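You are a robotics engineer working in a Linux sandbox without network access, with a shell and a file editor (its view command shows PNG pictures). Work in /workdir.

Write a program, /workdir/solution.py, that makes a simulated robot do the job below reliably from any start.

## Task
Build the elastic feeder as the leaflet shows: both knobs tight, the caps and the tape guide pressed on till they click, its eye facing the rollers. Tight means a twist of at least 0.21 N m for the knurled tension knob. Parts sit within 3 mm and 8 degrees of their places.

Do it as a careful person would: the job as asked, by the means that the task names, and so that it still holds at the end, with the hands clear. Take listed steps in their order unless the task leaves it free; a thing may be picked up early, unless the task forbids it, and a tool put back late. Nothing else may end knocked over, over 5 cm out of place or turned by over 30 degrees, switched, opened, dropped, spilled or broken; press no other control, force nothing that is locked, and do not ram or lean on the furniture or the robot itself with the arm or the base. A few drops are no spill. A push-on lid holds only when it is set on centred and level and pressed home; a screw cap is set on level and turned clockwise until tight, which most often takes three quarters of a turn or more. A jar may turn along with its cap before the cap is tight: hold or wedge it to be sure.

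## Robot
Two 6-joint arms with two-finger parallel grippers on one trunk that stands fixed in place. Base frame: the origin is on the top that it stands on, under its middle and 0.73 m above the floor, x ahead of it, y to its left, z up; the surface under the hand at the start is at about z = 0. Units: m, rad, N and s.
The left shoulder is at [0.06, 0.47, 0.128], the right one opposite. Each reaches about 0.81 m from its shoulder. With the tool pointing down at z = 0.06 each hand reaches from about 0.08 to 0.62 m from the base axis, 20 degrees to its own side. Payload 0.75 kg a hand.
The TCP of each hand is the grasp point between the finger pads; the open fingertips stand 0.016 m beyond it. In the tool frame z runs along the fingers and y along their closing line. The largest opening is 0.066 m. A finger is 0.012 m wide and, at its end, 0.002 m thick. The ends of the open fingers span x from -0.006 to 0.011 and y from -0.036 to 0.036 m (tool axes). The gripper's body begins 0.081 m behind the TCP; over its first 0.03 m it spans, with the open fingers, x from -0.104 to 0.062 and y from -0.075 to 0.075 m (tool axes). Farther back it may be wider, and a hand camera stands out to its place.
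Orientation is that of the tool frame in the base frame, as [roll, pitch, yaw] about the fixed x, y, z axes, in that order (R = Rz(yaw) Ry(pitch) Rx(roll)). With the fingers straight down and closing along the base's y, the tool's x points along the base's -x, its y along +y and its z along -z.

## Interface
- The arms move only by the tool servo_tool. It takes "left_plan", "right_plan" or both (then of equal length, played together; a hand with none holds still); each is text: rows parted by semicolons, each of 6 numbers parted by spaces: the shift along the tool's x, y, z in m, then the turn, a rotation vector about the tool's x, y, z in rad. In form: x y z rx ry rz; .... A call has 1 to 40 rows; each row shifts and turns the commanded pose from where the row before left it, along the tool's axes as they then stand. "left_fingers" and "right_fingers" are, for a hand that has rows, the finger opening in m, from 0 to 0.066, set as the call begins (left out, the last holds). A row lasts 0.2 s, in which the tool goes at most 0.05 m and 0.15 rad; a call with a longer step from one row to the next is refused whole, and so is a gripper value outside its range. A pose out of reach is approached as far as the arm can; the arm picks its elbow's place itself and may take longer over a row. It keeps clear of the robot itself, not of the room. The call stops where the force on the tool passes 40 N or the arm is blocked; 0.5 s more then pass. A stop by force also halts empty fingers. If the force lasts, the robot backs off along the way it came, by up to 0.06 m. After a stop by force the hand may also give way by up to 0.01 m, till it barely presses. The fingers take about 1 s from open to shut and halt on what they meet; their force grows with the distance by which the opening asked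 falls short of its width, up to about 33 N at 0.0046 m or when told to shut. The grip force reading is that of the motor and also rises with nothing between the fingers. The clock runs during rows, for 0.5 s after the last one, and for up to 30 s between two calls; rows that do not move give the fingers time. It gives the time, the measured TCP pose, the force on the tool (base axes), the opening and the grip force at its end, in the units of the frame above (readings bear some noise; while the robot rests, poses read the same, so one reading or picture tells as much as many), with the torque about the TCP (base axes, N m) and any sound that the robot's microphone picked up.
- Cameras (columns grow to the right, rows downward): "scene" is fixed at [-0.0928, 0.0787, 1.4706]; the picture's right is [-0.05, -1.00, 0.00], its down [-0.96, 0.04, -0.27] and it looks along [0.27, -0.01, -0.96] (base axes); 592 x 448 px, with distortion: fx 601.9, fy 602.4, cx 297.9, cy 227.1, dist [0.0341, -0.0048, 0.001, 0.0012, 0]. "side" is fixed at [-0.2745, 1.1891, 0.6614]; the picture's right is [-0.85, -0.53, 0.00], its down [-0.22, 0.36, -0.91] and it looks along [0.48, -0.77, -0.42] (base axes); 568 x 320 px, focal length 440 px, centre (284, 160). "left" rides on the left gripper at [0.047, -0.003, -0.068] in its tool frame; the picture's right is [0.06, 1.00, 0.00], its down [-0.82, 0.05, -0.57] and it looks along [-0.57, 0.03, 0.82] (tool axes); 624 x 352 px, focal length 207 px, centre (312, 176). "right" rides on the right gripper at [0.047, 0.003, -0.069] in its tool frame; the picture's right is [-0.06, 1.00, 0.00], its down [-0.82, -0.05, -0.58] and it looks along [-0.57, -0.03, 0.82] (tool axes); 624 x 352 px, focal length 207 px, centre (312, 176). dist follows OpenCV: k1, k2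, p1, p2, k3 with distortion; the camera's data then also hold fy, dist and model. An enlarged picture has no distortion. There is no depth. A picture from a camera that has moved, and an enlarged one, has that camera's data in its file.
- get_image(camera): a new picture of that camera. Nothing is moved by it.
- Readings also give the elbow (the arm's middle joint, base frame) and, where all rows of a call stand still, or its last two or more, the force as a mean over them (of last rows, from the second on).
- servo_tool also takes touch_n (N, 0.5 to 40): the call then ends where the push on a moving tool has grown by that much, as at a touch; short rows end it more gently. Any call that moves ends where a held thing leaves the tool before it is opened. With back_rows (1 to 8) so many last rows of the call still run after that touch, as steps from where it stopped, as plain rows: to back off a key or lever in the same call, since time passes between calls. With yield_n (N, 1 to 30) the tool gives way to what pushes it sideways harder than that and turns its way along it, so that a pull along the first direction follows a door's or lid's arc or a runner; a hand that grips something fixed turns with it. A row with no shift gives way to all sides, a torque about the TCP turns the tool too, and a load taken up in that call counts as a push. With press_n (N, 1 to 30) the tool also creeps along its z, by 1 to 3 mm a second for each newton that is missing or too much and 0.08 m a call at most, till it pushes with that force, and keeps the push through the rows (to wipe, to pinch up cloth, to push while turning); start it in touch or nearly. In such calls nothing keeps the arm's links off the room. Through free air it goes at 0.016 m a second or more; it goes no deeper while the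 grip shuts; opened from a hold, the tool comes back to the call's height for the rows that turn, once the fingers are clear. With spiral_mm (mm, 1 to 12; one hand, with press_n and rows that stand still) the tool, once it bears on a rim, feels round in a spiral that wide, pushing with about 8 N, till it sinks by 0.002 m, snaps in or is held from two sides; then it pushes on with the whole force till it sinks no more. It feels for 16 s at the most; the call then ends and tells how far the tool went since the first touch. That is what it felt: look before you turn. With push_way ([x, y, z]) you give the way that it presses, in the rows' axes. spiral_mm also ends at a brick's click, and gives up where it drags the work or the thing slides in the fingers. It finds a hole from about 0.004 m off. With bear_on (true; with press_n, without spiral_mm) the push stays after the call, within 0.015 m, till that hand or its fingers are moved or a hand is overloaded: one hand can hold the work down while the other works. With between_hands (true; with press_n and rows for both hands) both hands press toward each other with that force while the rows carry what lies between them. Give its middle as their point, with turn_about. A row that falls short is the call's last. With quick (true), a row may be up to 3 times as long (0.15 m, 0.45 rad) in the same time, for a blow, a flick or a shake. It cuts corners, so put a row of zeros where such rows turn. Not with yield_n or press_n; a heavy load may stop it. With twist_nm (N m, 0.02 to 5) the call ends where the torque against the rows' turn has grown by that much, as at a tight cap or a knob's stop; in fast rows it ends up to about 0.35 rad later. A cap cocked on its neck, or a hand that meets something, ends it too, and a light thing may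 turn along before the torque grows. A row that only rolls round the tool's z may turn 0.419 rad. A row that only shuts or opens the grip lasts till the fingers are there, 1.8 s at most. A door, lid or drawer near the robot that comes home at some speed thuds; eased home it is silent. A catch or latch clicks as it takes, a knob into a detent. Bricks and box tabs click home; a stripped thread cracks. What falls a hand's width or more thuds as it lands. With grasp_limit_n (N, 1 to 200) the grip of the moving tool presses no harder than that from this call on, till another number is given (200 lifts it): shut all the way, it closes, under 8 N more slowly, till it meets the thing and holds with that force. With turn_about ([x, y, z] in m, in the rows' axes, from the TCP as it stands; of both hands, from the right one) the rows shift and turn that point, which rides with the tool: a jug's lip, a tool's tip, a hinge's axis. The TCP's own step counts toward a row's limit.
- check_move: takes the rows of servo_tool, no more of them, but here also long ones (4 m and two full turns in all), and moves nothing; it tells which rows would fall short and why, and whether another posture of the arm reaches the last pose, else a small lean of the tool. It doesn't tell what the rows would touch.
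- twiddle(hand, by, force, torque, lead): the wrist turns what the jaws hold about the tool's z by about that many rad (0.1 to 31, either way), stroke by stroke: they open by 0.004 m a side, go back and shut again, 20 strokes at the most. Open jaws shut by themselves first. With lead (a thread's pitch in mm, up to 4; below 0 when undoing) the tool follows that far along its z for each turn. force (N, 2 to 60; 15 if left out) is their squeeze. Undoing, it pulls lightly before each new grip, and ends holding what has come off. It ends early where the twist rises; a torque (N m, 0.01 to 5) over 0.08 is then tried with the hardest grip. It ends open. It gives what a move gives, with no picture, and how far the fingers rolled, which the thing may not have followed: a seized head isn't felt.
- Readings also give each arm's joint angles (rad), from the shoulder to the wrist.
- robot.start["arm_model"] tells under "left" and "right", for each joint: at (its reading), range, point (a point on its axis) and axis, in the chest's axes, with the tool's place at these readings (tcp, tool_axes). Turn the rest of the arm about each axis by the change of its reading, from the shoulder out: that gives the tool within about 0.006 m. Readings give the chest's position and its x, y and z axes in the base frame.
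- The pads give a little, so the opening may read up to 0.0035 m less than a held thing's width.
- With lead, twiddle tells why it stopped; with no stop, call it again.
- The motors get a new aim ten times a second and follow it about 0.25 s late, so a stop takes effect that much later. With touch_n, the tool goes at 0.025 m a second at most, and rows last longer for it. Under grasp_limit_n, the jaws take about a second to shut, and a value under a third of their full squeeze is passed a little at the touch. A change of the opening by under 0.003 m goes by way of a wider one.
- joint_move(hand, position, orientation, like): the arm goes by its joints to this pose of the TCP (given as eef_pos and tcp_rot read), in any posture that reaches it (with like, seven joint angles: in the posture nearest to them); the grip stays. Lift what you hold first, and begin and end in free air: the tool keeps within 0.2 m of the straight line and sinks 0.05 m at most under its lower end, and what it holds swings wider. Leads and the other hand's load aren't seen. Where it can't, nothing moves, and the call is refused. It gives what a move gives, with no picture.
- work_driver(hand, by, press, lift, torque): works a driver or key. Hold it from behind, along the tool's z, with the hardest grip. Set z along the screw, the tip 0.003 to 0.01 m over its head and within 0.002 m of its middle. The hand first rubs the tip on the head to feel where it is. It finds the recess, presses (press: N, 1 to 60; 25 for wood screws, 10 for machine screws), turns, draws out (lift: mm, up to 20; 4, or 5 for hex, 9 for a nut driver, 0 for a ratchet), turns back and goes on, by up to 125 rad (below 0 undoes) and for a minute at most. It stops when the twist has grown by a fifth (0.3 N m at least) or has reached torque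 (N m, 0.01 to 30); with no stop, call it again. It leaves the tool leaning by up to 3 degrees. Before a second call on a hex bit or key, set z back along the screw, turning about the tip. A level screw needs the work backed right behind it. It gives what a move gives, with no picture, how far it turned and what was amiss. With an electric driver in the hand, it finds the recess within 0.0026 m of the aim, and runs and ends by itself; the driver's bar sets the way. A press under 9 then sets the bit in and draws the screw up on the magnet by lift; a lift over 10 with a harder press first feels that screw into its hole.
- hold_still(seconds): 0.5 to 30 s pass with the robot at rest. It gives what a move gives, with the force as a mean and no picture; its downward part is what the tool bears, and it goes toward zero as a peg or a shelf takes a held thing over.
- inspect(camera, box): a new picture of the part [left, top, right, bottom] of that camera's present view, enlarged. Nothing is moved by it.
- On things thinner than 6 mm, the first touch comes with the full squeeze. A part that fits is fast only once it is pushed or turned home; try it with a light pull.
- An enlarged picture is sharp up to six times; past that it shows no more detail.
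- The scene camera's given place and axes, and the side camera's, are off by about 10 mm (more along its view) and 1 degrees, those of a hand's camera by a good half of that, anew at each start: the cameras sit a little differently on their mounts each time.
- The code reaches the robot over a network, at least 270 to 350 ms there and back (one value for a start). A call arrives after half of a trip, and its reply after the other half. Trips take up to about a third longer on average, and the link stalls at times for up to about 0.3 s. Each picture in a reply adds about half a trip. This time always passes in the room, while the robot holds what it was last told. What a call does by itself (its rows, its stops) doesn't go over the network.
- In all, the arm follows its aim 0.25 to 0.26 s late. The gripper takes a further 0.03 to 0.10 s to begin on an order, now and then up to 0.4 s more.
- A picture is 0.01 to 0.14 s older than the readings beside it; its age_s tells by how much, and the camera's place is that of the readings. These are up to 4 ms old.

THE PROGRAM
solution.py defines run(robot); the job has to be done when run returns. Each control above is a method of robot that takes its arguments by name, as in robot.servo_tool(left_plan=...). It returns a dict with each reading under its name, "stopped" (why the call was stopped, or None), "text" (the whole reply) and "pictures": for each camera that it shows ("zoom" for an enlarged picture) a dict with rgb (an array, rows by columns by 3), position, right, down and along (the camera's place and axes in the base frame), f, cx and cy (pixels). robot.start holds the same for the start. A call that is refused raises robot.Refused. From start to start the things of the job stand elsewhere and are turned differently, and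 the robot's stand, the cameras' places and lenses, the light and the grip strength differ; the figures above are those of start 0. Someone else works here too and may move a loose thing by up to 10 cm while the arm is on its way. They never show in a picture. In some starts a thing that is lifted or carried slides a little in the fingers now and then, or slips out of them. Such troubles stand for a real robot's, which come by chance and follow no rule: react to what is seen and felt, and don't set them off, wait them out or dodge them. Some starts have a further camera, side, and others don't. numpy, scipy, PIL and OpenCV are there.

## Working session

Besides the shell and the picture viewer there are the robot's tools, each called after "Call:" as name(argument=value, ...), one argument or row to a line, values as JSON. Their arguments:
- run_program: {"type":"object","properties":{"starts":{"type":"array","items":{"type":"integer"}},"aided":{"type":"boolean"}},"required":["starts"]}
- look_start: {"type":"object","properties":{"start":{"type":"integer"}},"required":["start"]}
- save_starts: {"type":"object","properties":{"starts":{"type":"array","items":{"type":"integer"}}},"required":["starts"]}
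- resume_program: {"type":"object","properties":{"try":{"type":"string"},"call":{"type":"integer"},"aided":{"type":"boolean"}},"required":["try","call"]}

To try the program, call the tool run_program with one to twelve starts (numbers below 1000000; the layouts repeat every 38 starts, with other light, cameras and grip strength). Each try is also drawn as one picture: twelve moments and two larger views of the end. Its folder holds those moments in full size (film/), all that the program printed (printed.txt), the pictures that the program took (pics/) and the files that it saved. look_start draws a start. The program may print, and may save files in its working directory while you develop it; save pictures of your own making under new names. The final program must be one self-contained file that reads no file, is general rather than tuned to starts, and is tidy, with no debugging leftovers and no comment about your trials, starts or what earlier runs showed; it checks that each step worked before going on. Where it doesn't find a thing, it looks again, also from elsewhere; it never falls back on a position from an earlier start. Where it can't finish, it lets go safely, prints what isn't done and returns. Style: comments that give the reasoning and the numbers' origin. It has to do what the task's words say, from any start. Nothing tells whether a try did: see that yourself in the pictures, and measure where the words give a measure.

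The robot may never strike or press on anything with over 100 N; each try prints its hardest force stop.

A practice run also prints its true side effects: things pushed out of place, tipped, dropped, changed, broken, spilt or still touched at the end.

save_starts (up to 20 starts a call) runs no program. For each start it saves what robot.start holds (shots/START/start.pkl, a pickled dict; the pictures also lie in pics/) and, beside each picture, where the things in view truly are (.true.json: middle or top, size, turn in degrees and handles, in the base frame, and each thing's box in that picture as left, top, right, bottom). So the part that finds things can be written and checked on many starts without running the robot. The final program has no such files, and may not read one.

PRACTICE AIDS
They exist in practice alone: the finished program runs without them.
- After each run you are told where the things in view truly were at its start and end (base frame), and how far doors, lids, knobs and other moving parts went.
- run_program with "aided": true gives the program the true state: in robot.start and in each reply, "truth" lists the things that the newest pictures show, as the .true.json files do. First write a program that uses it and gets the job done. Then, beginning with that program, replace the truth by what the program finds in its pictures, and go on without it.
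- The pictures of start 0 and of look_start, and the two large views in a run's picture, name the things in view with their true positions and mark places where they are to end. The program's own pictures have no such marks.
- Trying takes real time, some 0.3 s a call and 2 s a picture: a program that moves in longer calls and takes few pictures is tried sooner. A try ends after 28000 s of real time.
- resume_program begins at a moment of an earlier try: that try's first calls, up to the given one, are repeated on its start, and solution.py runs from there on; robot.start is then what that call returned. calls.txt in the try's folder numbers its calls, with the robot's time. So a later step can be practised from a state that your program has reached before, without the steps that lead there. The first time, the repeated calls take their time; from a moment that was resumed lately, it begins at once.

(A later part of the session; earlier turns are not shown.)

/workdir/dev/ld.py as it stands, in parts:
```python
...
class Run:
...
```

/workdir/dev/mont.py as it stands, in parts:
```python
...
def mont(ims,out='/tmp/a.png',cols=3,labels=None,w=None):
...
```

View /tmp/a.png

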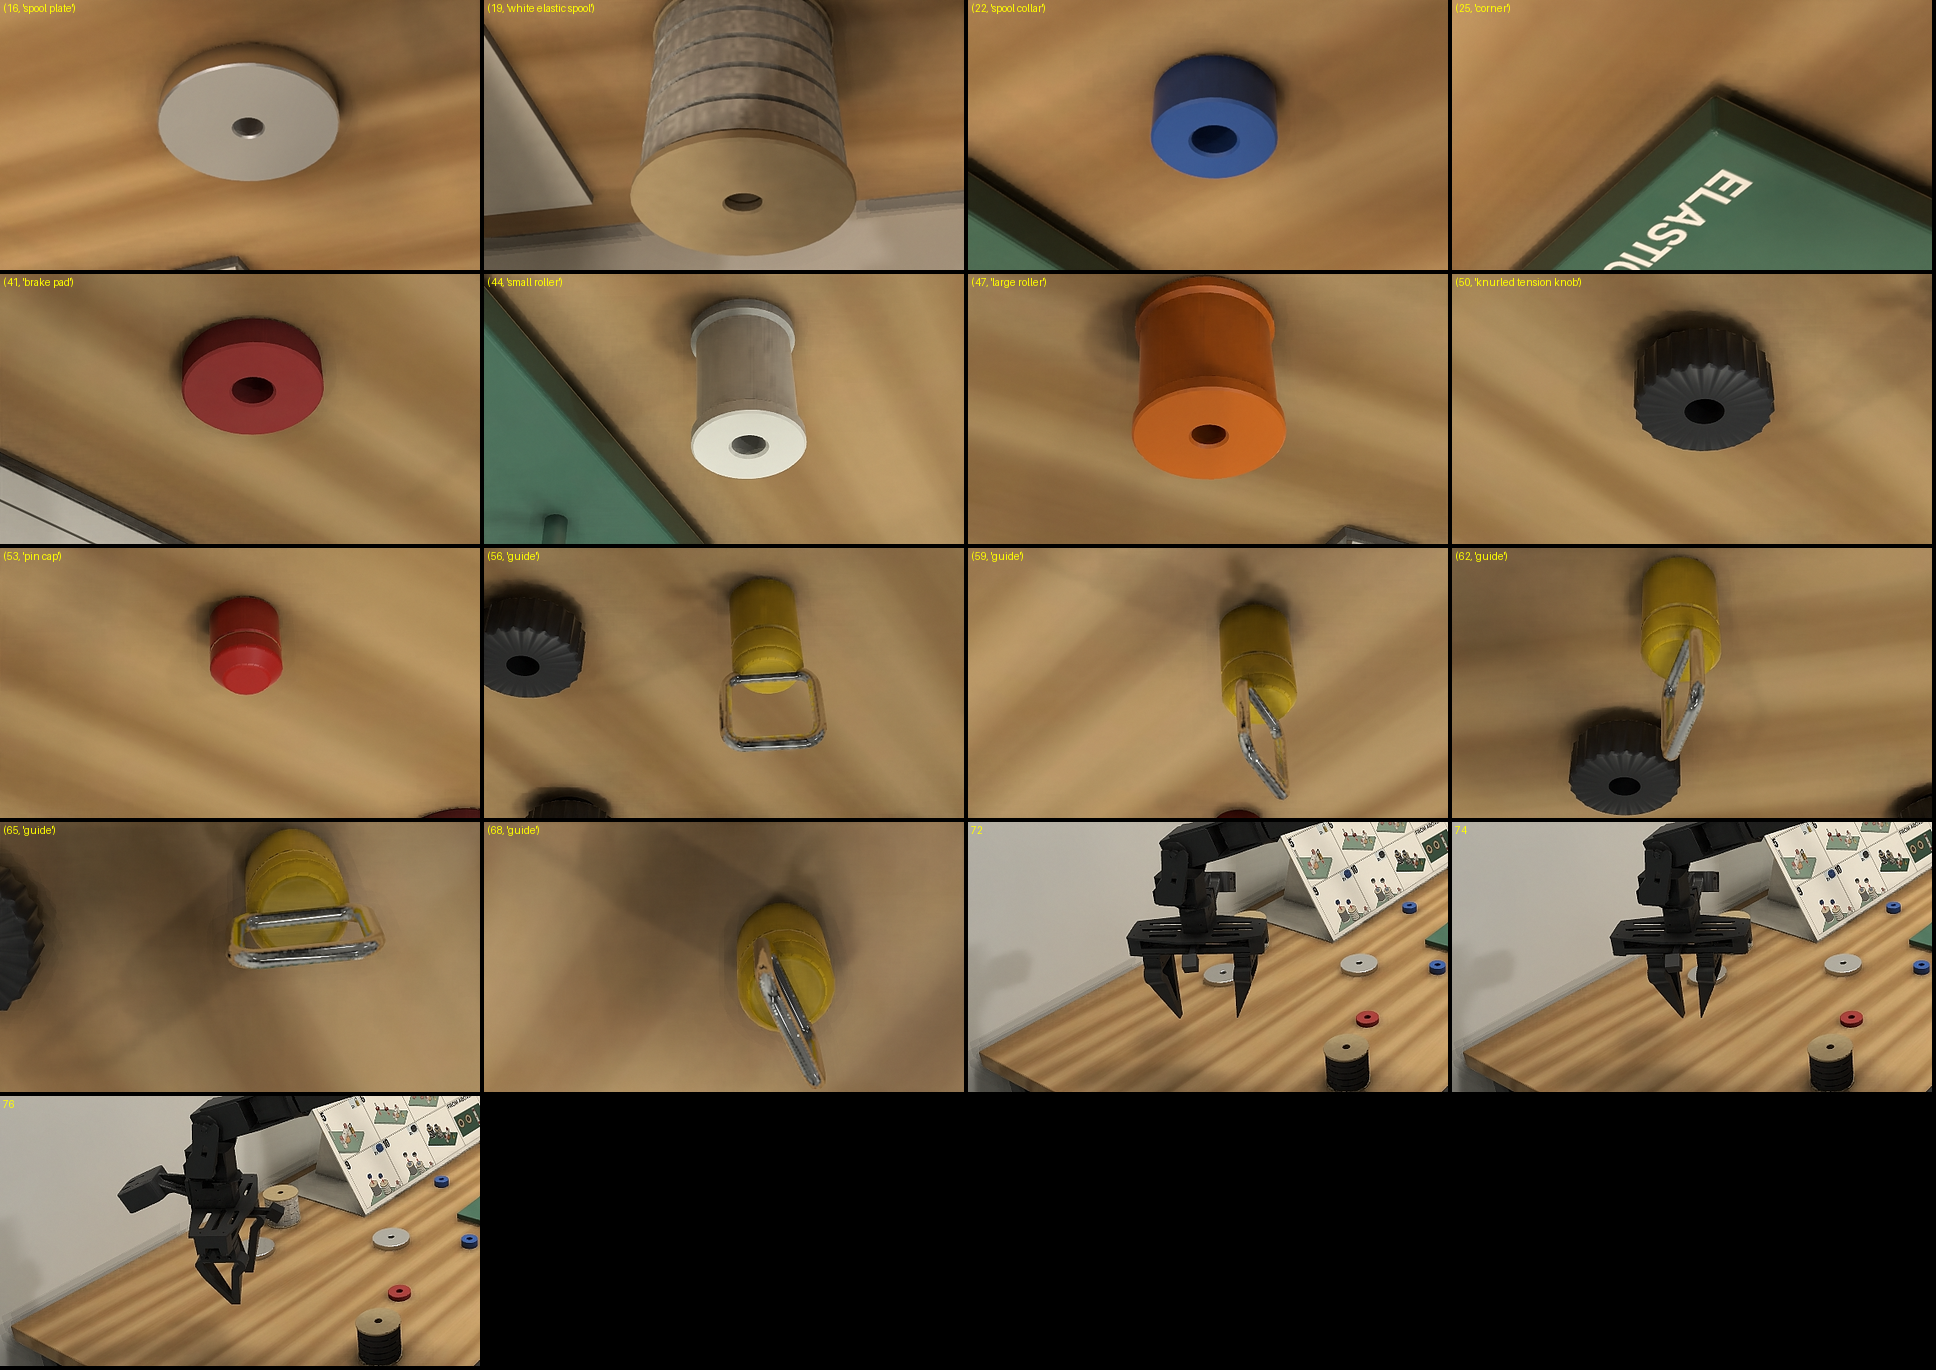

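```bash
cd /workdir && ls -la . src dev && cat src/a_geom.py
```

```text
.:
total 68
drwxr-xr-x  8 agent agent  4096 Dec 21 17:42 .
drwxr-xr-x 22 root  root   4096 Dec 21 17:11 ..
-rw-r--r--  1 agent agent     0 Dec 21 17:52 dbg.txt
drwxr-xr-x  2 agent agent  4096 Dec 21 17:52 dev
drwxr-xr-x  2 agent agent  4096 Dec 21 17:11 pics
drwxr-xr-x 10 agent agent  4096 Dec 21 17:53 runs
drwxr-xr-x 22 agent agent  4096 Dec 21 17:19 shots
-rw-r--r--  1 agent agent 22677 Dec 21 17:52 solution.py
drwxr-xr-x  2 agent agent  4096 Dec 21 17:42 src
drwxr-xr-x  3 agent agent  4096 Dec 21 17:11 start0
-rw-r--r--  1 agent agent   926 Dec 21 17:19 t_lay.py
-rw-r--r--  1 agent agent  1124 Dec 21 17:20 t_lay2.py

dev:
total 72
drwxr-xr-x 2 agent agent 4096 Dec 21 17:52 .
drwxr-xr-x 8 agent agent 4096 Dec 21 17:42 ..
-rw-r--r-- 1 agent agent 3473 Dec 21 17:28 a1.py
-rw-r--r-- 1 agent agent 2181 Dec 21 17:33 a2.py
-rw-r--r-- 1 agent agent 1758 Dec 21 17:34 a3.py
-rw-r--r-- 1 agent agent  597 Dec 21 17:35 a4.py
-rw-r--r-- 1 agent agent 1249 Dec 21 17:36 a5.py
-rw-r--r-- 1 agent agent 1023 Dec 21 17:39 a6.py
-rw-r--r-- 1 agent agent 1826 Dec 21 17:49 a7.py
-rw-r--r-- 1 agent agent  883 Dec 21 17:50 a8.py
-rw-r--r-- 1 agent agent 2239 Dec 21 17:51 a9.py
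-rw-r--r-- 1 agent agent 1214 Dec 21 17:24 e1.py
-rw-r--r-- 1 agent agent 3152 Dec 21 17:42 e2.py
-rw-r--r-- 1 agent agent 2557 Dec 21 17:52 e3.py
-rw-r--r-- 1 agent agent 1102 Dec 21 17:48 ld.py
-rw-r--r-- 1 agent agent 2459 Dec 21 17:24 lib0.py
-rw-r--r-- 1 agent agent  696 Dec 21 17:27 mont.py
-rw-r--r-- 1 agent agent 1189 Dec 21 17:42 rec.py

src:
total 32
drwxr-xr-x 2 agent agent 4096 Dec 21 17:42 .
drwxr-xr-x 8 agent agent 4096 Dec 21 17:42 ..
-rw-r--r-- 1 agent agent 6866 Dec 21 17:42 a_geom.py
-rw-r--r-- 1 agent agent 3314 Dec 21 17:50 b_base.py
-rw-r--r-- 1 agent agent 8751 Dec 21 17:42 c_arm.py
import cv2
import numpy as np
from scipy.ndimage import map_coordinates
from scipy.spatial.transform import Rotation

MM = 0.001
DEG = np.pi / 180
UP = np.array([0.0, 0.0, 1.0])


# ---------------------------------------------------------------- frames (4 x 4 matrices)

def frame(position=(0, 0, 0), turn=None):
    T = np.eye(4)
    T[:3, 3] = position
    if turn is not None:
        T[:3, :3] = turn
    return T


def turn_by(vector):
    return cv2.Rodrigues(np.asarray(vector, float))[0]


def turn_of(R):
    return Rotation.from_matrix(R[:3, :3]).as_rotvec()


def about_y(angle):
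    c, s = np.cos(angle), np.sin(angle)
    return np.array([[c, 0, s], [0, 1, 0], [-s, 0, c]])


def about_z(angle):
    c, s = np.cos(angle), np.sin(angle)
    return np.array([[c, -s, 0], [s, c, 0], [0, 0, 1]])


def small(six):
    """The frame that is shifted by six[:3] and turned by the vector six[3:]."""
    return frame(six[:3], turn_by(six[3:]))


def six_of(T):
    return np.r_[T[:3, 3], turn_of(T)]


def inverse(T):
    return frame(-T[:3, :3].T @ T[:3, 3], T[:3, :3].T)


def apply(T, points):
    return np.asarray(points) @ T[:3, :3].T + T[:3, 3]


def shifted(T, by):
    return frame(T[:3, 3] + by, T[:3, :3])


def on_table(x, y, yaw):
    return frame((x, y, 0), about_z(yaw))


def unit(v):
    return v / (np.linalg.norm(v, axis=-1, keepdims=True) + 1e-12)


def wrap(angle):
    return (angle + np.pi) % (2 * np.pi) - np.pi


def heading(v):
    return np.arctan2(v[1], v[0])


def slope(function, x, step=1e-5):
    """Jacobian by differences."""
    y = function(x)
    return np.array([(function(x + d) - y) / step for d in np.eye(len(x)) * step]).T


# ---------------------------------------------------------------- the arms' geometry

# Link sizes as robot.start["arm_model"] gives them. The joints, in order: waist, shoulder, elbow,
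# forearm roll, wrist bend, wrist roll.
SHOULDER = {"left": np.array([0.06, 0.47, 0.128]), "right": np.array([0.06, -0.47, 0.128])}
UPPER_ARM = np.array([0.06, 0.0, 0.3])
FOREARM, HAND = 0.3, 0.1997
# The joints' ranges less a margin for the readings' offsets; the elbow stays 0.2 rad short of straight.
JOINT_LOW = np.array([-2.9, -1.6, 0.40, -1.2, 0.35, -2.85])
JOINT_HIGH = np.array([2.9, 1.14, 2.95, 1.2, 2.10, 2.85])


def forward(side, q):
    R = about_z(q[0]) @ about_y(q[1])
    elbow = SHOULDER[side] + R @ UPPER_ARM
    R = R @ about_y(q[2])
    wrist = elbow + R[:, 2] * FOREARM
    R = R @ about_z(q[3]) @ about_y(q[4]) @ about_z(q[5])
    return frame(wrist + R[:, 2] * HAND, R)


def joints_for(side, T):
    """Elbow-up joint angles; for a pose out of reach, those of the stretched arm."""
    wrist = T[:3, 3] - T[:3, 2] * HAND - SHOULDER[side]
    upper, lean = np.linalg.norm(UPPER_ARM), np.arctan2(UPPER_ARM[0], UPPER_ARM[2])
    bend = np.arccos(np.clip((wrist @ wrist - upper ** 2 - FOREARM ** 2) / (2 * upper * FOREARM), -1, 1))
    rise = np.arctan2(np.hypot(*wrist[:2]), wrist[2]) - np.arctan2(FOREARM * np.sin(bend), upper + FOREARM * np.cos(bend))
    M = (about_z(heading(wrist)) @ about_y(rise + bend)).T @ T[:3, :3]
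    return np.array([heading(wrist), rise - lean, bend + lean, np.arctan2(M[1, 2], M[0, 2]),
                     np.arccos(np.clip(M[2, 2], -1, 1)), np.arctan2(M[2, 1], -M[2, 0])])


def pointing_down(position, yaw, tilt=0.0):
    """A tool pose: the hand camera looks toward yaw, and the fingers lean that way by tilt."""
    return frame(position, about_z(yaw) @ about_y(np.pi - tilt))


# ---------------------------------------------------------------- pictures

class Picture:
    """A picture with its lens and the pose that its camera is believed to have."""

    def __init__(self, data):
        self.rgb = data["rgb"].astype(np.float32)
        self.focal = np.array([data["f"], data.get("fy", data["f"])])
        # The lens data count from the picture's corner, arrays from the first pixel's middle.
        self.centre = np.array([data["cx"], data["cy"]]) - 0.5
        self.distortion = data.get("dist")
        u, _, v = np.linalg.svd(np.array([data["right"], data["down"], data["along"]]).T)
        self.pose = frame(data["position"], u @ v)
        self.size = np.array(self.rgb.shape[1::-1])

    def pixels(self, local):
        """Where points given in the camera's own frame appear."""
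        xy = local[..., :2] / np.maximum(local[..., 2:], 1e-3)
        if self.distortion is not None:
            k1, k2, p1, p2 = self.distortion[:4]
            x, y = xy[..., 0], xy[..., 1]
            r2 = np.minimum(x * x + y * y, 2.0)
            radial = 1 + k1 * r2 + k2 * r2 * r2
            xy = np.stack([x * radial + 2 * p1 * x * y + p2 * (r2 + 2 * x * x),
                           y * radial + 2 * p2 * x * y + p1 * (r2 + 2 * y * y)], -1)
        return xy * self.focal + self.centre

    def project(self, points):
        return self.pixels(apply(inverse(self.pose), points))

    def shows(self, pixels, margin=0):
        return ((pixels >= margin) & (pixels <= self.size - 1 - margin)).all(-1)

    def sample(self, pixels, image=None):
        image = self.rgb if image is None else image
        where = np.clip(pixels, -9, 9999).astype(np.float32)
        return cv2.remap(image, where[..., 0], where[..., 1], cv2.INTER_LINEAR, borderMode=cv2.BORDER_CONSTANT)


def edge_normals(picture, pose, points, along, outward):
    """Pixels of an outline's points, and the outline's outward normals in the picture."""
    at = picture.pixels(apply(pose, points))
    tangent = unit(picture.pixels(apply(pose, points + along * 1e-4)) - at)
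    normal = tangent[:, ::-1] * [1, -1]
    side = ((picture.pixels(apply(pose, points + outward * 1e-4)) - at) * normal).sum(1)
    return at, normal * np.where(side < 0, -1, 1)[:, None]


def fit_outline(picture, pose, points, found, normal, spread, prior_pose, prior_weight):
    """Moves pose (thing in camera) so that points lie on the edges found; stray edges count little.

    prior_weight is the inverse covariance of a step small(six) from prior_pose, in the thing's frame.
    Returns the pose, the edges' own information matrix and what is left of each edge's miss in pixels.
    """
    def miss(six):
        return ((picture.pixels(apply(pose @ small(six), points)) - found) * normal).sum(1)

    for round_ in range(5):
        J, left = slope(miss, np.zeros(6)), miss(np.zeros(6))
        scale = max(spread, np.median(abs(left)) * 2) if round_ < 3 else spread
        weight = 1 / (1 + (left / scale) ** 2) ** 2 / spread ** 2
        # Neighbouring edge points err alike, so several of them count as one.
        information = J.T @ (J * weight[:, None]) / 2
        pull = J.T @ (left * weight) / 2 + prior_weight @ six_of(inverse(prior_pose) @ pose)
        pose = pose @ small(-np.linalg.solve(information + prior_weight, pull))
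    return pose, information, miss(np.zeros(6))
```

```bash
cd /workdir && cat src/b_base.py src/c_arm.py dev/rec.py dev/ld.py dev/mont.py
```

```text
# ---------------------------------------------------------------- the feeder base in a hand's picture

BASE_HALF = np.array([0.14, 0.065])
BASE_TOP, BASE_BEVEL = 0.008, 1.0 * MM


def limb(profile, eye_out, eye_up):
    """Which corner (out, up) of a cross-section is outermost for an eye above it: that one is its outline."""
    out, up = np.array(profile).T
    widest = np.argmax((out - np.atleast_1d(eye_out)[:, None]) / np.maximum(eye_up - up, 1e-3), 1)
    return out[widest], up[widest]


def box_outline(half, top, bevel, eye):
    """Points round a bevelled box's silhouette, with the edges' directions and their outward sides."""
    parts = []
    for axis in (0, 1):
        run = np.arange(2 * MM - half[1 - axis], half[1 - axis] - 1.5 * MM, 2 * MM)
        wide = half[axis]
        section = [(wide - bevel, 0), (wide, bevel), (wide, top - bevel), (wide - bevel, top)]
        for sign in (-1, 1):
            out, up = limb(section, sign * eye[axis], eye[2])
            points, along, outward = np.zeros((3, len(run), 3))
            points[:, axis], points[:, 1 - axis], points[:, 2] = sign * out, run, up
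            along[:, 1 - axis], outward[:, axis] = 1, sign
            parts.append((points, along, outward))
    return [np.vstack(column) for column in zip(*parts)]


def greenness(rgb):
    return (rgb[..., 1] - rgb[..., 0]) / (rgb.sum(-1) + 30)


def fit_base(picture, guess, covariance, reach):
    """The base's pose in the camera from the edges where green meets wood, sought within reach pixels.

    Returns (pose, information) or None.
    """
    tint, light = greenness(picture.rgb), picture.rgb.sum(-1)
    layers = np.dstack([(tint > 0.02) & (light > 70), (tint < -0.03) & (light > 130),
                        picture.rgb[..., 1] - picture.rgb[..., 0]]).astype(np.float32)
    pose, prior = guess, np.linalg.inv(covariance)
    for width in [w for w in (60, 30, 14) if w <= reach] + [6, 3, 3]:
        points, along, outward = box_outline(BASE_HALF, BASE_TOP, BASE_BEVEL, inverse(pose)[:3, 3])
        at, normal = edge_normals(picture, pose, points, along, outward)
        steps = np.arange(-width - 4, width + 4.1, 0.5)
        green, wood, level = np.moveaxis(picture.sample(at[:, None] + normal[:, None] * steps[:, None], layers), -1, 0)
        k = np.arange(8, len(steps) - 8)
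        clean = np.minimum.reduce([green[:, k - 4], green[:, k - 7], wood[:, k + 4], wood[:, k + 7]]) > 0.9
        best = k[np.argmax(np.where(clean, level[:, k - 1] - level[:, k + 1] - 0.05 * abs(steps[k]), -1e9), 1)]
        seen = clean.any(1) & (apply(pose, points)[:, 2] > 0.02)
        if seen.sum() < 30:
            return None
        # The share of green in the pixels across the edge places it to a fraction of a pixel.
        across = np.take_along_axis(level, best[:, None] + np.arange(-5, 6), 1)[seen]
        share = (across - across[:, -1:]) / (across[:, :1] - across[:, -1:])
        offset = steps[best[seen] - 5] + (share.sum(1) - 0.5) * 0.5
        pose, information, miss = fit_outline(picture, pose, points[seen], at[seen] + normal[seen] * offset[:, None],
                                              normal[seen], max(0.25, width / 10), guess, prior)
    if (abs(miss) < 0.5).sum() < max(30, 0.6 * len(miss)):
        return None
    return pose, information


# ---------------------------------------------------------------- self-calibration

# Each joint's gear has about this much play, which no calibration removes.
PLAY = np.array([0.12, 0.06, 0.06, 0.12, 0.12, 0.13]) * DEG


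class Calibration:
    """A Kalman filter over both arms' joint offsets, both hand cameras' mounts and the base's place.

    The readings are off by degrees, but by a steady angle in each joint, and every look at the base
    tells where the camera truly is.
    """
    START = {"left": 0, "right": 12}

    def __init__(self):
        arm = np.r_[np.array([1.5, 1.2, 1.2, 4, 2.5, 3]) * DEG, [7 * MM] * 3, [0.6 * DEG] * 3]
        self.x = np.zeros(27)
        self.covariance = np.diag(np.r_[arm, arm, 1, 1, 1] ** 2)
        self.given_mount = {}

    def offsets(self, side, x=None):
        return (self.x if x is None else x)[self.START[side]:][:6]

    def mount(self, side, x=None):
        return self.given_mount[side] @ small((self.x if x is None else x)[self.START[side] + 6:][:6])

    def camera(self, side, q, x=None):
        return forward(side, q + self.offsets(side, x)) @ self.mount(side, x)

    @property
    def base(self):
        return on_table(*self.x[24:])

    def place_base(self, place, spread):
        """Forgets where the base was and takes it to be at place (x, y, yaw), give or take spread."""
        self.x[24:] = place
        self.covariance[24:], self.covariance[:, 24:] = 0, 0
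        self.loosen_base(spread)

    def loosen_base(self, spread):
        self.covariance[24:, 24:] += np.diag(np.array([spread, spread, spread / BASE_HALF[0]]) ** 2)

    def expect_base(self, side, q):
        """The base's pose in this camera, its slope against the state, and the covariance from play."""
        def pose(x, play=0):
            return inverse(self.camera(side, q + play, x)) @ on_table(*x[24:])

        guess = pose(self.x)
        H = slope(lambda x: six_of(inverse(guess) @ pose(x)), self.x)
        G = H[:, self.START[side]:][:, :6] * PLAY
        return guess, H, G @ G.T + np.diag([0.1 * MM] * 3 + [0.02 * DEG] * 3) ** 2

    def update(self, miss, H, noise):
        gain = self.covariance @ H.T @ np.linalg.inv(H @ self.covariance @ H.T + noise)
        self.x = self.x + gain @ miss
        self.covariance = self.covariance - gain @ H @ self.covariance
        self.covariance = (self.covariance + self.covariance.T) / 2

    def see_base(self, side, q, picture, reach):
        """Learns from a picture of the base; returns the base's pose in the camera and its covariance."""
        guess, H, play = self.expect_base(side, q)
        expected = H @ self.covariance @ H.T + play
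        fit = fit_base(picture, guess, expected, reach)
        if fit is None:
            return None
        pose, information = fit
        # The fit leans on the guess; taking that pull out again leaves what the picture alone says.
        alone = np.linalg.inv(information + np.linalg.inv(expected) * 1e-3)
        step = six_of(inverse(guess) @ pose)
        miss = step + alone @ np.linalg.solve(expected, step)
        surprise = miss @ np.linalg.solve(expected + alone, miss)
        self.update(miss, H, alone + play)
        return pose, np.linalg.inv(information + np.linalg.inv(expected)), surprise


# ---------------------------------------------------------------- moving an arm

def friction_lag(q, direction):
    """How far each joint's reading stays from its command after a move in the given directions (+1, -1).

    The shoulder's and elbow's friction grows with the weight that they hold up, and they sag.
    """
    elbow_arm = FOREARM * np.sin(q[1] + q[2])
    shoulder_arm = 0.306 * np.sin(q[1] + 0.2) + elbow_arm
    rising = np.array([-0.0024, 0.005, 0.0, -0.002, -0.002, -0.0037])
    falling = np.array([0.0024, 0.008 + 0.078 * shoulder_arm, 0.042 * elbow_arm, 0.002, 0.002, 0.0037])
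    return np.where(direction > 0, rising, falling)


class Arm:
    """Moves one arm in true poses: it allows for the readings' offsets and for the joints' friction."""

    def __init__(self, robot, side, calibration):
        self.robot, self.side, self.calibration = robot, side, calibration
        self.take(robot.start)
        self.command = self.read_pose
        self.aim = self.q.copy()
        self.direction = np.ones(6)
        self.trim = np.zeros(6)
        calibration.given_mount[side] = inverse(self.read_pose) @ Picture(robot.start["pictures"][side]).pose

    def take(self, reply):
        self.reply = reply
        turn = Rotation.from_euler("xyz", reply[self.side + "_tcp_rot"]).as_matrix()
        self.read_pose = frame(reply[self.side + "_eef_pos"], turn)
        self.q = joints_for(self.side, self.read_pose)
        self.width = reply[self.side + "_grip_width"]
        return reply

    @property
    def pose(self):
        return forward(self.side, self.q + self.calibration.offsets(self.side))

    def readings_at(self, pose):
        return joints_for(self.side, pose) - self.calibration.offsets(self.side)

    def reaches(self, pose):
        q = self.readings_at(pose)
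        return bool((q > JOINT_LOW).all() and (q < JOINT_HIGH).all())

    def path_to(self, pose, start=None, step=0.03):
        """Joint readings along the straight line to pose; the wrist rolls the way that its range allows."""
        start = self.aim if start is None else start
        first = forward(self.side, start + self.calibration.offsets(self.side))
        last = self.readings_at(pose)
        count = int(max(np.linalg.norm(pose[:3, 3] - first[:3, 3]) / step, abs(last - start).max() / 0.11)) + 1
        path = []
        for share in np.arange(1, count + 1) / count:
            between = forward(self.side, start + (last - start) * share + self.calibration.offsets(self.side))
            between[:3, 3] = first[:3, 3] + (pose[:3, 3] - first[:3, 3]) * share
            path.append(self.readings_at(between))
        return path

    def follow(self, path, fingers=None, rest=0, **options):
        """Plays a path of joint readings, each commanded ahead by its friction."""
        rows = []
        for q in path:
            moved = abs(q - self.aim) > 1e-4
            self.direction = np.where(moved, np.sign(q - self.aim), self.direction)
            self.aim = q
            rows += self.rows_to(forward(self.side, q - friction_lag(q, self.direction) + self.trim))
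        return self.play(rows + [np.zeros(6)] * rest, fingers, **options)

    def rows_to(self, command):
        step = six_of(inverse(self.command) @ command)
        count = int(max(np.linalg.norm(step[:3]) / 0.049, np.linalg.norm(step[3:]) / 0.149)) + 1
        self.command = command
        return [np.r_[turn_by(step[3:] * k / count).T @ step[:3], step[3:]] / count for k in range(count)]

    def play(self, rows, fingers=None, **options):
        if fingers is not None:
            options[self.side + "_fingers"] = float(np.clip(fingers, 0, 0.066))
        for first in range(0, len(rows), 40):
            plan = "; ".join(" ".join("%.6f" % v for v in row) for row in rows[first:first + 40])
            reply = self.take(self.robot.servo_tool(**{self.side + "_plan": plan}, **options))
            if reply["stopped"]:
                break
        return reply

    def go(self, *poses, step=0.03, **options):
        path = []
        for pose in poses:
            path += self.path_to(pose, path[-1] if path else None, step)
        return self.follow(path, **options)

    def jump(self, pose):
        """Goes by the joints to pose. This also makes the robot's commanded pose known again."""
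        self.aim = self.readings_at(pose)
        self.direction = np.where(self.aim > self.q, 1, -1)
        self.trim = np.zeros(6)
        self.command = forward(self.side, self.aim - friction_lag(self.aim, self.direction))
        angles = Rotation.from_matrix(self.command[:3, :3]).as_euler("xyz")
        return self.take(self.robot.joint_move(hand=self.side, position=self.command[:3, 3].tolist(),
                                               orientation=angles.tolist()))

    def look(self, box=None):
        """A picture from this hand (box: a part of it, enlarged) with the camera's calibrated pose."""
        if box is None:
            data = self.robot.get_image(camera=self.side)["pictures"][self.side]
        else:
            data = self.robot.inspect(camera=self.side, box=[int(v) for v in box])["pictures"]["zoom"]
        picture = Picture(data)
        # The arm creeps on after a move, so the joints are taken from the picture's own pose.
        self.q = joints_for(self.side, picture.pose @ inverse(self.calibration.given_mount[self.side]))
        picture.pose = self.calibration.camera(self.side, self.q)
        return picture


# ---- DEV recorder
import pickle, sys, time, traceback
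np.set_printoptions(precision=4,suppress=True,linewidth=200)
CALLS=[]; OUT=open('dbg.txt','w') if __name__!='replay' else sys.stdout
def dbg(*a): print('[%d]'%len(CALLS),*a,file=OUT,flush=True)
class Rec:
    def __init__(s,robot): s._r=robot; s.start=robot.start; s.Refused=robot.Refused
    def __getattr__(s,n):
        f=getattr(s._r,n)
        def g(**k):
            try: r=f(**k)
            except s._r.Refused as e:
                CALLS.append((n,k,str(e))); dbg('REFUSED',n,e); raise
            CALLS.append((n,k,{a:(b if a!='pictures' else {c:{x:y for x,y in p.items() if x!='rgb'} for c,p in b.items()}) for a,b in r.items()})); return r
        return g
KEEP={}
_run=run
def run(robot):
    t0=time.time()
    try: _run(Rec(robot))
    except Exception: dbg(traceback.format_exc()); print(traceback.format_exc()[-600:])
    finally:
        st={a:(b if a!='pictures' else {c:{x:y for x,y in p.items() if x!='rgb'} for c,p in b.items()}) for a,b in robot.start.items()}
        pickle.dump(dict(start=st,calls=CALLS,keep=KEEP),open('log.pkl','wb')); dbg('real',round(time.time()-t0),'cpu',round(time.process_time()))
import sys,pickle,glob,os; sys.path.insert(0,'/workdir/dev'); sys.path.insert(0,'/workdir')
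import numpy as np, cv2
from PIL import Image
from mont import mont
np.set_printoptions(precision=4,suppress=True,linewidth=200)
def src(*names):
    g={}
    exec(''.join(open(f).read() for f in sorted(glob.glob('/workdir/src/*.py')) if not names or os.path.basename(f)[0] in names),g); return g
class Run:
    def __init__(s,d):
        s.d=d if os.path.isdir(d) else glob.glob('/workdir/runs/'+d)[0]; L=pickle.load(open(s.d+'/log.pkl','rb')); s.start,s.calls,s.keep=L['start'],L['calls'],L['keep']
        s.files={}
        fs=[f for f in sorted(glob.glob(s.d+'/pics/*.png'),key=lambda f:int(os.path.basename(f).split('_')[0])) if int(os.path.basename(f).split('_')[0])>0]
        idx=[i+1 for i,c in enumerate(s.calls) if isinstance(c[2],dict) and c[2].get('pictures')]
        assert len(fs)==len(idx),(len(fs),len(idx))
        s.files=dict(zip(idx,fs))
    def data(s,n):
        d=dict(list(s.calls[n-1][2]['pictures'].values())[0]); d['rgb']=np.array(Image.open(s.files[n]).convert('RGB')); return d
import sys
from PIL import Image, ImageDraw
def mont(ims,out='/tmp/a.png',cols=3,labels=None,w=None):
    ims=[Image.open(i) if isinstance(i,str) else Image.fromarray(i) for i in ims]
    if w: ims=[i.resize((w,int(i.height*w/i.width)),Image.LANCZOS) for i in ims]
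    w=max(i.width for i in ims)+4; h=max(i.height for i in ims)+4
    W=Image.new('RGB',(w*min(cols,len(ims)),h*((len(ims)+cols-1)//cols)))
    for j,i in enumerate(ims):
        W.paste(i,((j%cols)*w,(j//cols)*h))
        if labels: ImageDraw.Draw(W).text(((j%cols)*w+3,(j//cols)*h+2),str(labels[j]),fill=(255,255,0))
    W.save(out)
if __name__=='__main__':
    mont(sys.argv[1:],labels=[a.split('/')[-1] for a in sys.argv[1:]])
```

```bash
cd /workdir && cat dev/e3.py dev/a9.py; ls runs runs/006_start0 | head -40; cat shots/0/*.true.json | head -c 1500; ls shots/0
```

```text
def run(robot):
    cal=Calibration(); arms={h:Arm(robot,h,cal) for h in('left','right')}
    T=robot.start['truth']; b=[t for t in T if t['name']=='feeder base'][0]
    cal.place_base(b['centre'][:2]+[b['yaw']*DEG],.01)
    T=T+[dict(name='guide',centre=[.203,-.203,.02],size=[.02,.02,.045]),dict(name='corner',centre=[.26,.17,.004],size=[.02,.02,.01])]
    park={'left':pointing_down([.33,.5,.28],0),'right':pointing_down([.33,-.5,.28],0)}
    for h in arms: arms[h].jump(park[h])
    KEEP['z']=[]
    for h,a in arms.items():
        c=np.array(b['centre'][:2]); hd=heading(c-SHOULDER[h][:2]); u=np.array([np.cos(hd),np.sin(hd)])
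        a.jump(pointing_down([*(c-u*.1),.24],hd))
        for k,(back,z,yaw,tilt) in enumerate([(.1,.24,0,0),(.1,.2,1.3,0),(.1,.2,-1.3,0),(.02,.17,0,.45),(.2,.2,0,.3)]):
            P=pointing_down([*(c-u*back),z],hd+yaw,tilt)
            a.go(P,rest=1); pic=a.look(); f=cal.see_base(h,a.q,pic,60 if k<3 else 14)
        seen=set()
        for t in T:
            w=np.array(t['centre'])
            if t is b or (w[1]>0)!=(h=='left') or t['name'] in seen: continue
            hd=heading(w-SHOULDER[h]); u=np.array([np.cos(hd),np.sin(hd),0])
            views=[(.13,0,.075)]+([(.1,1.2,.07),(.1,-1.2,.07),(0,0,.09),(0,1.2,.09)] if t['name']=='guide' else [])
            for back,yaw,z in views:
                u=np.array([np.cos(hd+yaw),np.sin(hd+yaw),0])
                P=pointing_down([*(w-u*back)[:2],z],hd+yaw)
                if not a.reaches(P) or w[0]>.47 and abs(w[1])<.3 or np.linalg.norm(P[:2,3]-SHOULDER[h][:2])<.17: continue
                if (abs(apply(inverse(cal.base),P[:3,3])[:2])<BASE_HALF+.06).all(): P=shifted(P,[0,0,.06])
                seen.add(t['name'])
                a.go(shifted(a.pose,[0,0,.17-a.pose[2,3]]),shifted(P,[0,0,.17-P[2,3]]),P,rest=1)
                pic=a.look(); x=pic.project(w); s=max(52,max(t['size'])*1.2/.18*207); x=np.clip(x,[s,s*.57],[623-s,351-s*.57])
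                a.look([x[0]-s,x[1]-s*.56,x[0]+s,x[1]+s*.56]); KEEP['z'].append(('part',h,len(CALLS),a.q,t))
        a.go(shifted(a.pose,[0,0,.2-a.pose[2,3]])); a.jump(park[h])
    a=arms['left']; side=Picture(robot.start['pictures']['side'])
    for yaw,w in((-1.0,.066),(-1.0,.02),(.57,.066)):
        P=pointing_down([.4,.62,.12],yaw); a.go(P,rest=4,fingers=w); x=side.project(P[:3,3]+[0,0,.07])
        robot.inspect(camera='side',box=[int(max(0,x[0]-125)),int(x[1]-70),int(max(0,x[0]-125)+250),int(x[1]+70)]); KEEP['z'].append(('grip',a.pose,len(CALLS)))
    KEEP['cal']=(cal.x,cal.covariance,cal.given_mount)
from ld import *
from scipy.optimize import least_squares
G=src(); globals().update(G)
D=[];ims=[]
for name in('005_start0','005_start8'):
    r=Run(name); cal=Calibration(); cal.x,cal.covariance,cal.given_mount=r.keep['cal']
    for z in r.keep['z']:
        if z[0]=='fingers':
            pic=Picture(r.data(z[2])); D.append((pic,cal.mount(z[1]),z[4],name+z[1]))
# model: per finger polyline in tool frame (x, y beyond w/2, z), mm
x0=np.array([9.5,8,0,  6,2,16,  6,0,16,  -6,0,16,  -7,0,-5.])
def pts(x,w,sg):
    P=x.reshape(-1,3)*1e-3; P=P+[0,w/2,0]; return P*[1,sg,1]
def edges(x,w):
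    out=[]
    for sg in(-1,1):
        P=pts(x,w,sg)
        for a,b in((0,1),(2,3),(3,4)):
            t=np.linspace(.12,.88,10)[:,None]; out.append((P[a]+(P[b]-P[a])*t,np.tile(unit(P[b]-P[a]),(10,1)),np.tile([[1,0,.5],[0,-sg,.3],[0,-sg,0]][[0,2,3].index(a)],(10,1))))
    return [np.vstack(c) for c in zip(*out)]
x=x0.copy(); keys=sorted({d[3] for d in D}); dm=np.zeros((4,3))
for rng in(8,4,2,2):
    obs=[]
    for pic,M,w,k in D:
        if w<.01: continue
        P,T,N=edges(x,w); pose=inverse(M)@frame(dm[keys.index(k)]*1e-3); at,n=edge_normals(pic,pose,P,T,N)
        s=np.arange(-rng-1,rng+1.1,.25); L=pic.sample(at[:,None]+n[:,None]*s[:,None]).sum(-1); g=L[:,4:]-L[:,:-4]; j=g.argmax(1)
        e=np.array([np.average(s[2:-2][max(0,a-4):a+5],weights=np.maximum(gg[max(0,a-4):a+5]-gg[a]*.3,1e-6)) for a,gg in zip(j,g)])
        obs.append((pic,M,w,k,at+n*e[:,None],n))
    def res(v):
        out=[((pic.pixels(apply(inverse(M)@frame(v[15:].reshape(4,3)[keys.index(k)]*1e-3),edges(v[:15],w)[0]))-f)*n).sum(1)/.3 for pic,M,w,k,f,n in obs]
        return np.r_[np.concatenate(out),(v[:15]-x0)/np.array([5,5,.01, 3,.3,3, 3,3,3, 3,3,3, 5,.3,.01]),v[15:]/.5]
    o=least_squares(res,np.r_[x,dm.ravel()],loss='soft_l1'); x=o.x[:15]; dm=o.x[15:].reshape(4,3)
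print(x.reshape(-1,3).round(2),dm.round(2),keys,np.median(abs(o.fun))*.3,[d[2] for d in D])
for pic,M,w,k in D:
    im=cv2.resize(pic.rgb.astype(np.uint8)[100:230,190:440],None,fx=2.5,fy=2.5)
    for p in (pic.pixels(apply(inverse(M)@frame(dm[keys.index(k)]*1e-3),edges(x,w)[0]))-[190,100]+.5)*2.5: cv2.circle(im,(int(p[0]),int(p[1])),1,(255,0,255),-1)
    ims.append(im)
mont(ims[:6])
runs:
001_start0
003_start0
004_start0
004_start1
004_start8
005_start0
005_start8
006_start0

runs/006_start0:
calls.txt
dbg.txt
film
film.png
log.pkl
pics
printed.txt
solution.py
pics
start.pklcat: 'shots/0/*.true.json': No such file or directory
```

View /workdir/start0/pics/000_scene.png

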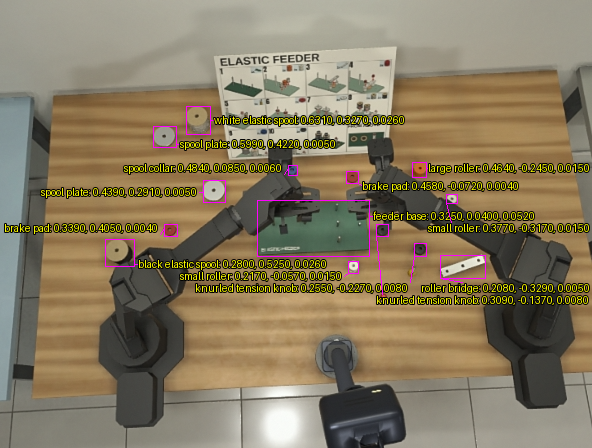

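```bash
cd /workdir && ls shots/0/pics; cat shots/0/pics/*scene.true.json | head -c 900; echo; cat > /tmp/m.py <<'E'
import sys; sys.path.insert(0,'/workdir/dev')
from ld import *
r=Run('006_start0')
z=[k for k in r.keep['z'] if k[0]=='part']
mont([r.files[k[2]] for k in z],cols=4,labels=[str(k[2])+k[4]['name'] for k in z],w=400)
E
python /tmp/m.py
```

```text
000_left.json
000_left.png
000_left.true.json
000_right.json
000_right.png
000_right.true.json
000_scene.json
000_scene.png
000_scene.true.json
000_side.json
000_side.png
000_side.true.json
{"time_s": 0.0, "things": [{"name": "feeder base", "centre": [0.325, 0.04, 0.052], "size": [0.28, 0.13, 0.104], "yaw": -90.0, "tilt": 0, "foot_top_z": [0.0, 0.105], "box": [257, 200, 369, 256]}, {"name": "brake pad", "centre": [0.458, -0.072, 0.004], "size": [0.032, 0.032, 0.008], "yaw": 61.0, "tilt": 0, "foot_top_z": [0.0, 0.008], "box": [346, 171, 358, 183]}, {"name": "spool plate", "centre": [0.439, 0.291, 0.005], "size": [0.058, 0.058, 0.009], "yaw": 11.0, "tilt": 0, "foot_top_z": [0.0, 0.009], "box": [203, 180, 225, 202]}, {"name": "black elastic spool", "centre": [0.28, 0.525, 0.026], "size": [0.055, 0.055, 0.052], "yaw": -174.0, "tilt": 0, "foot_top_z": [0.0, 0.052], "box": [105, 239, 134, 266]}, {"name": "spool collar", "centre": [0.484, 0.085, 0.006], "size": [0.026, 0.026, 0.012], "yaw": -25.0, "tilt": 0, "foot_top_z": [0.0, 0.012], "box": [288, 165, 297, 175]}, {"name": "brake
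```

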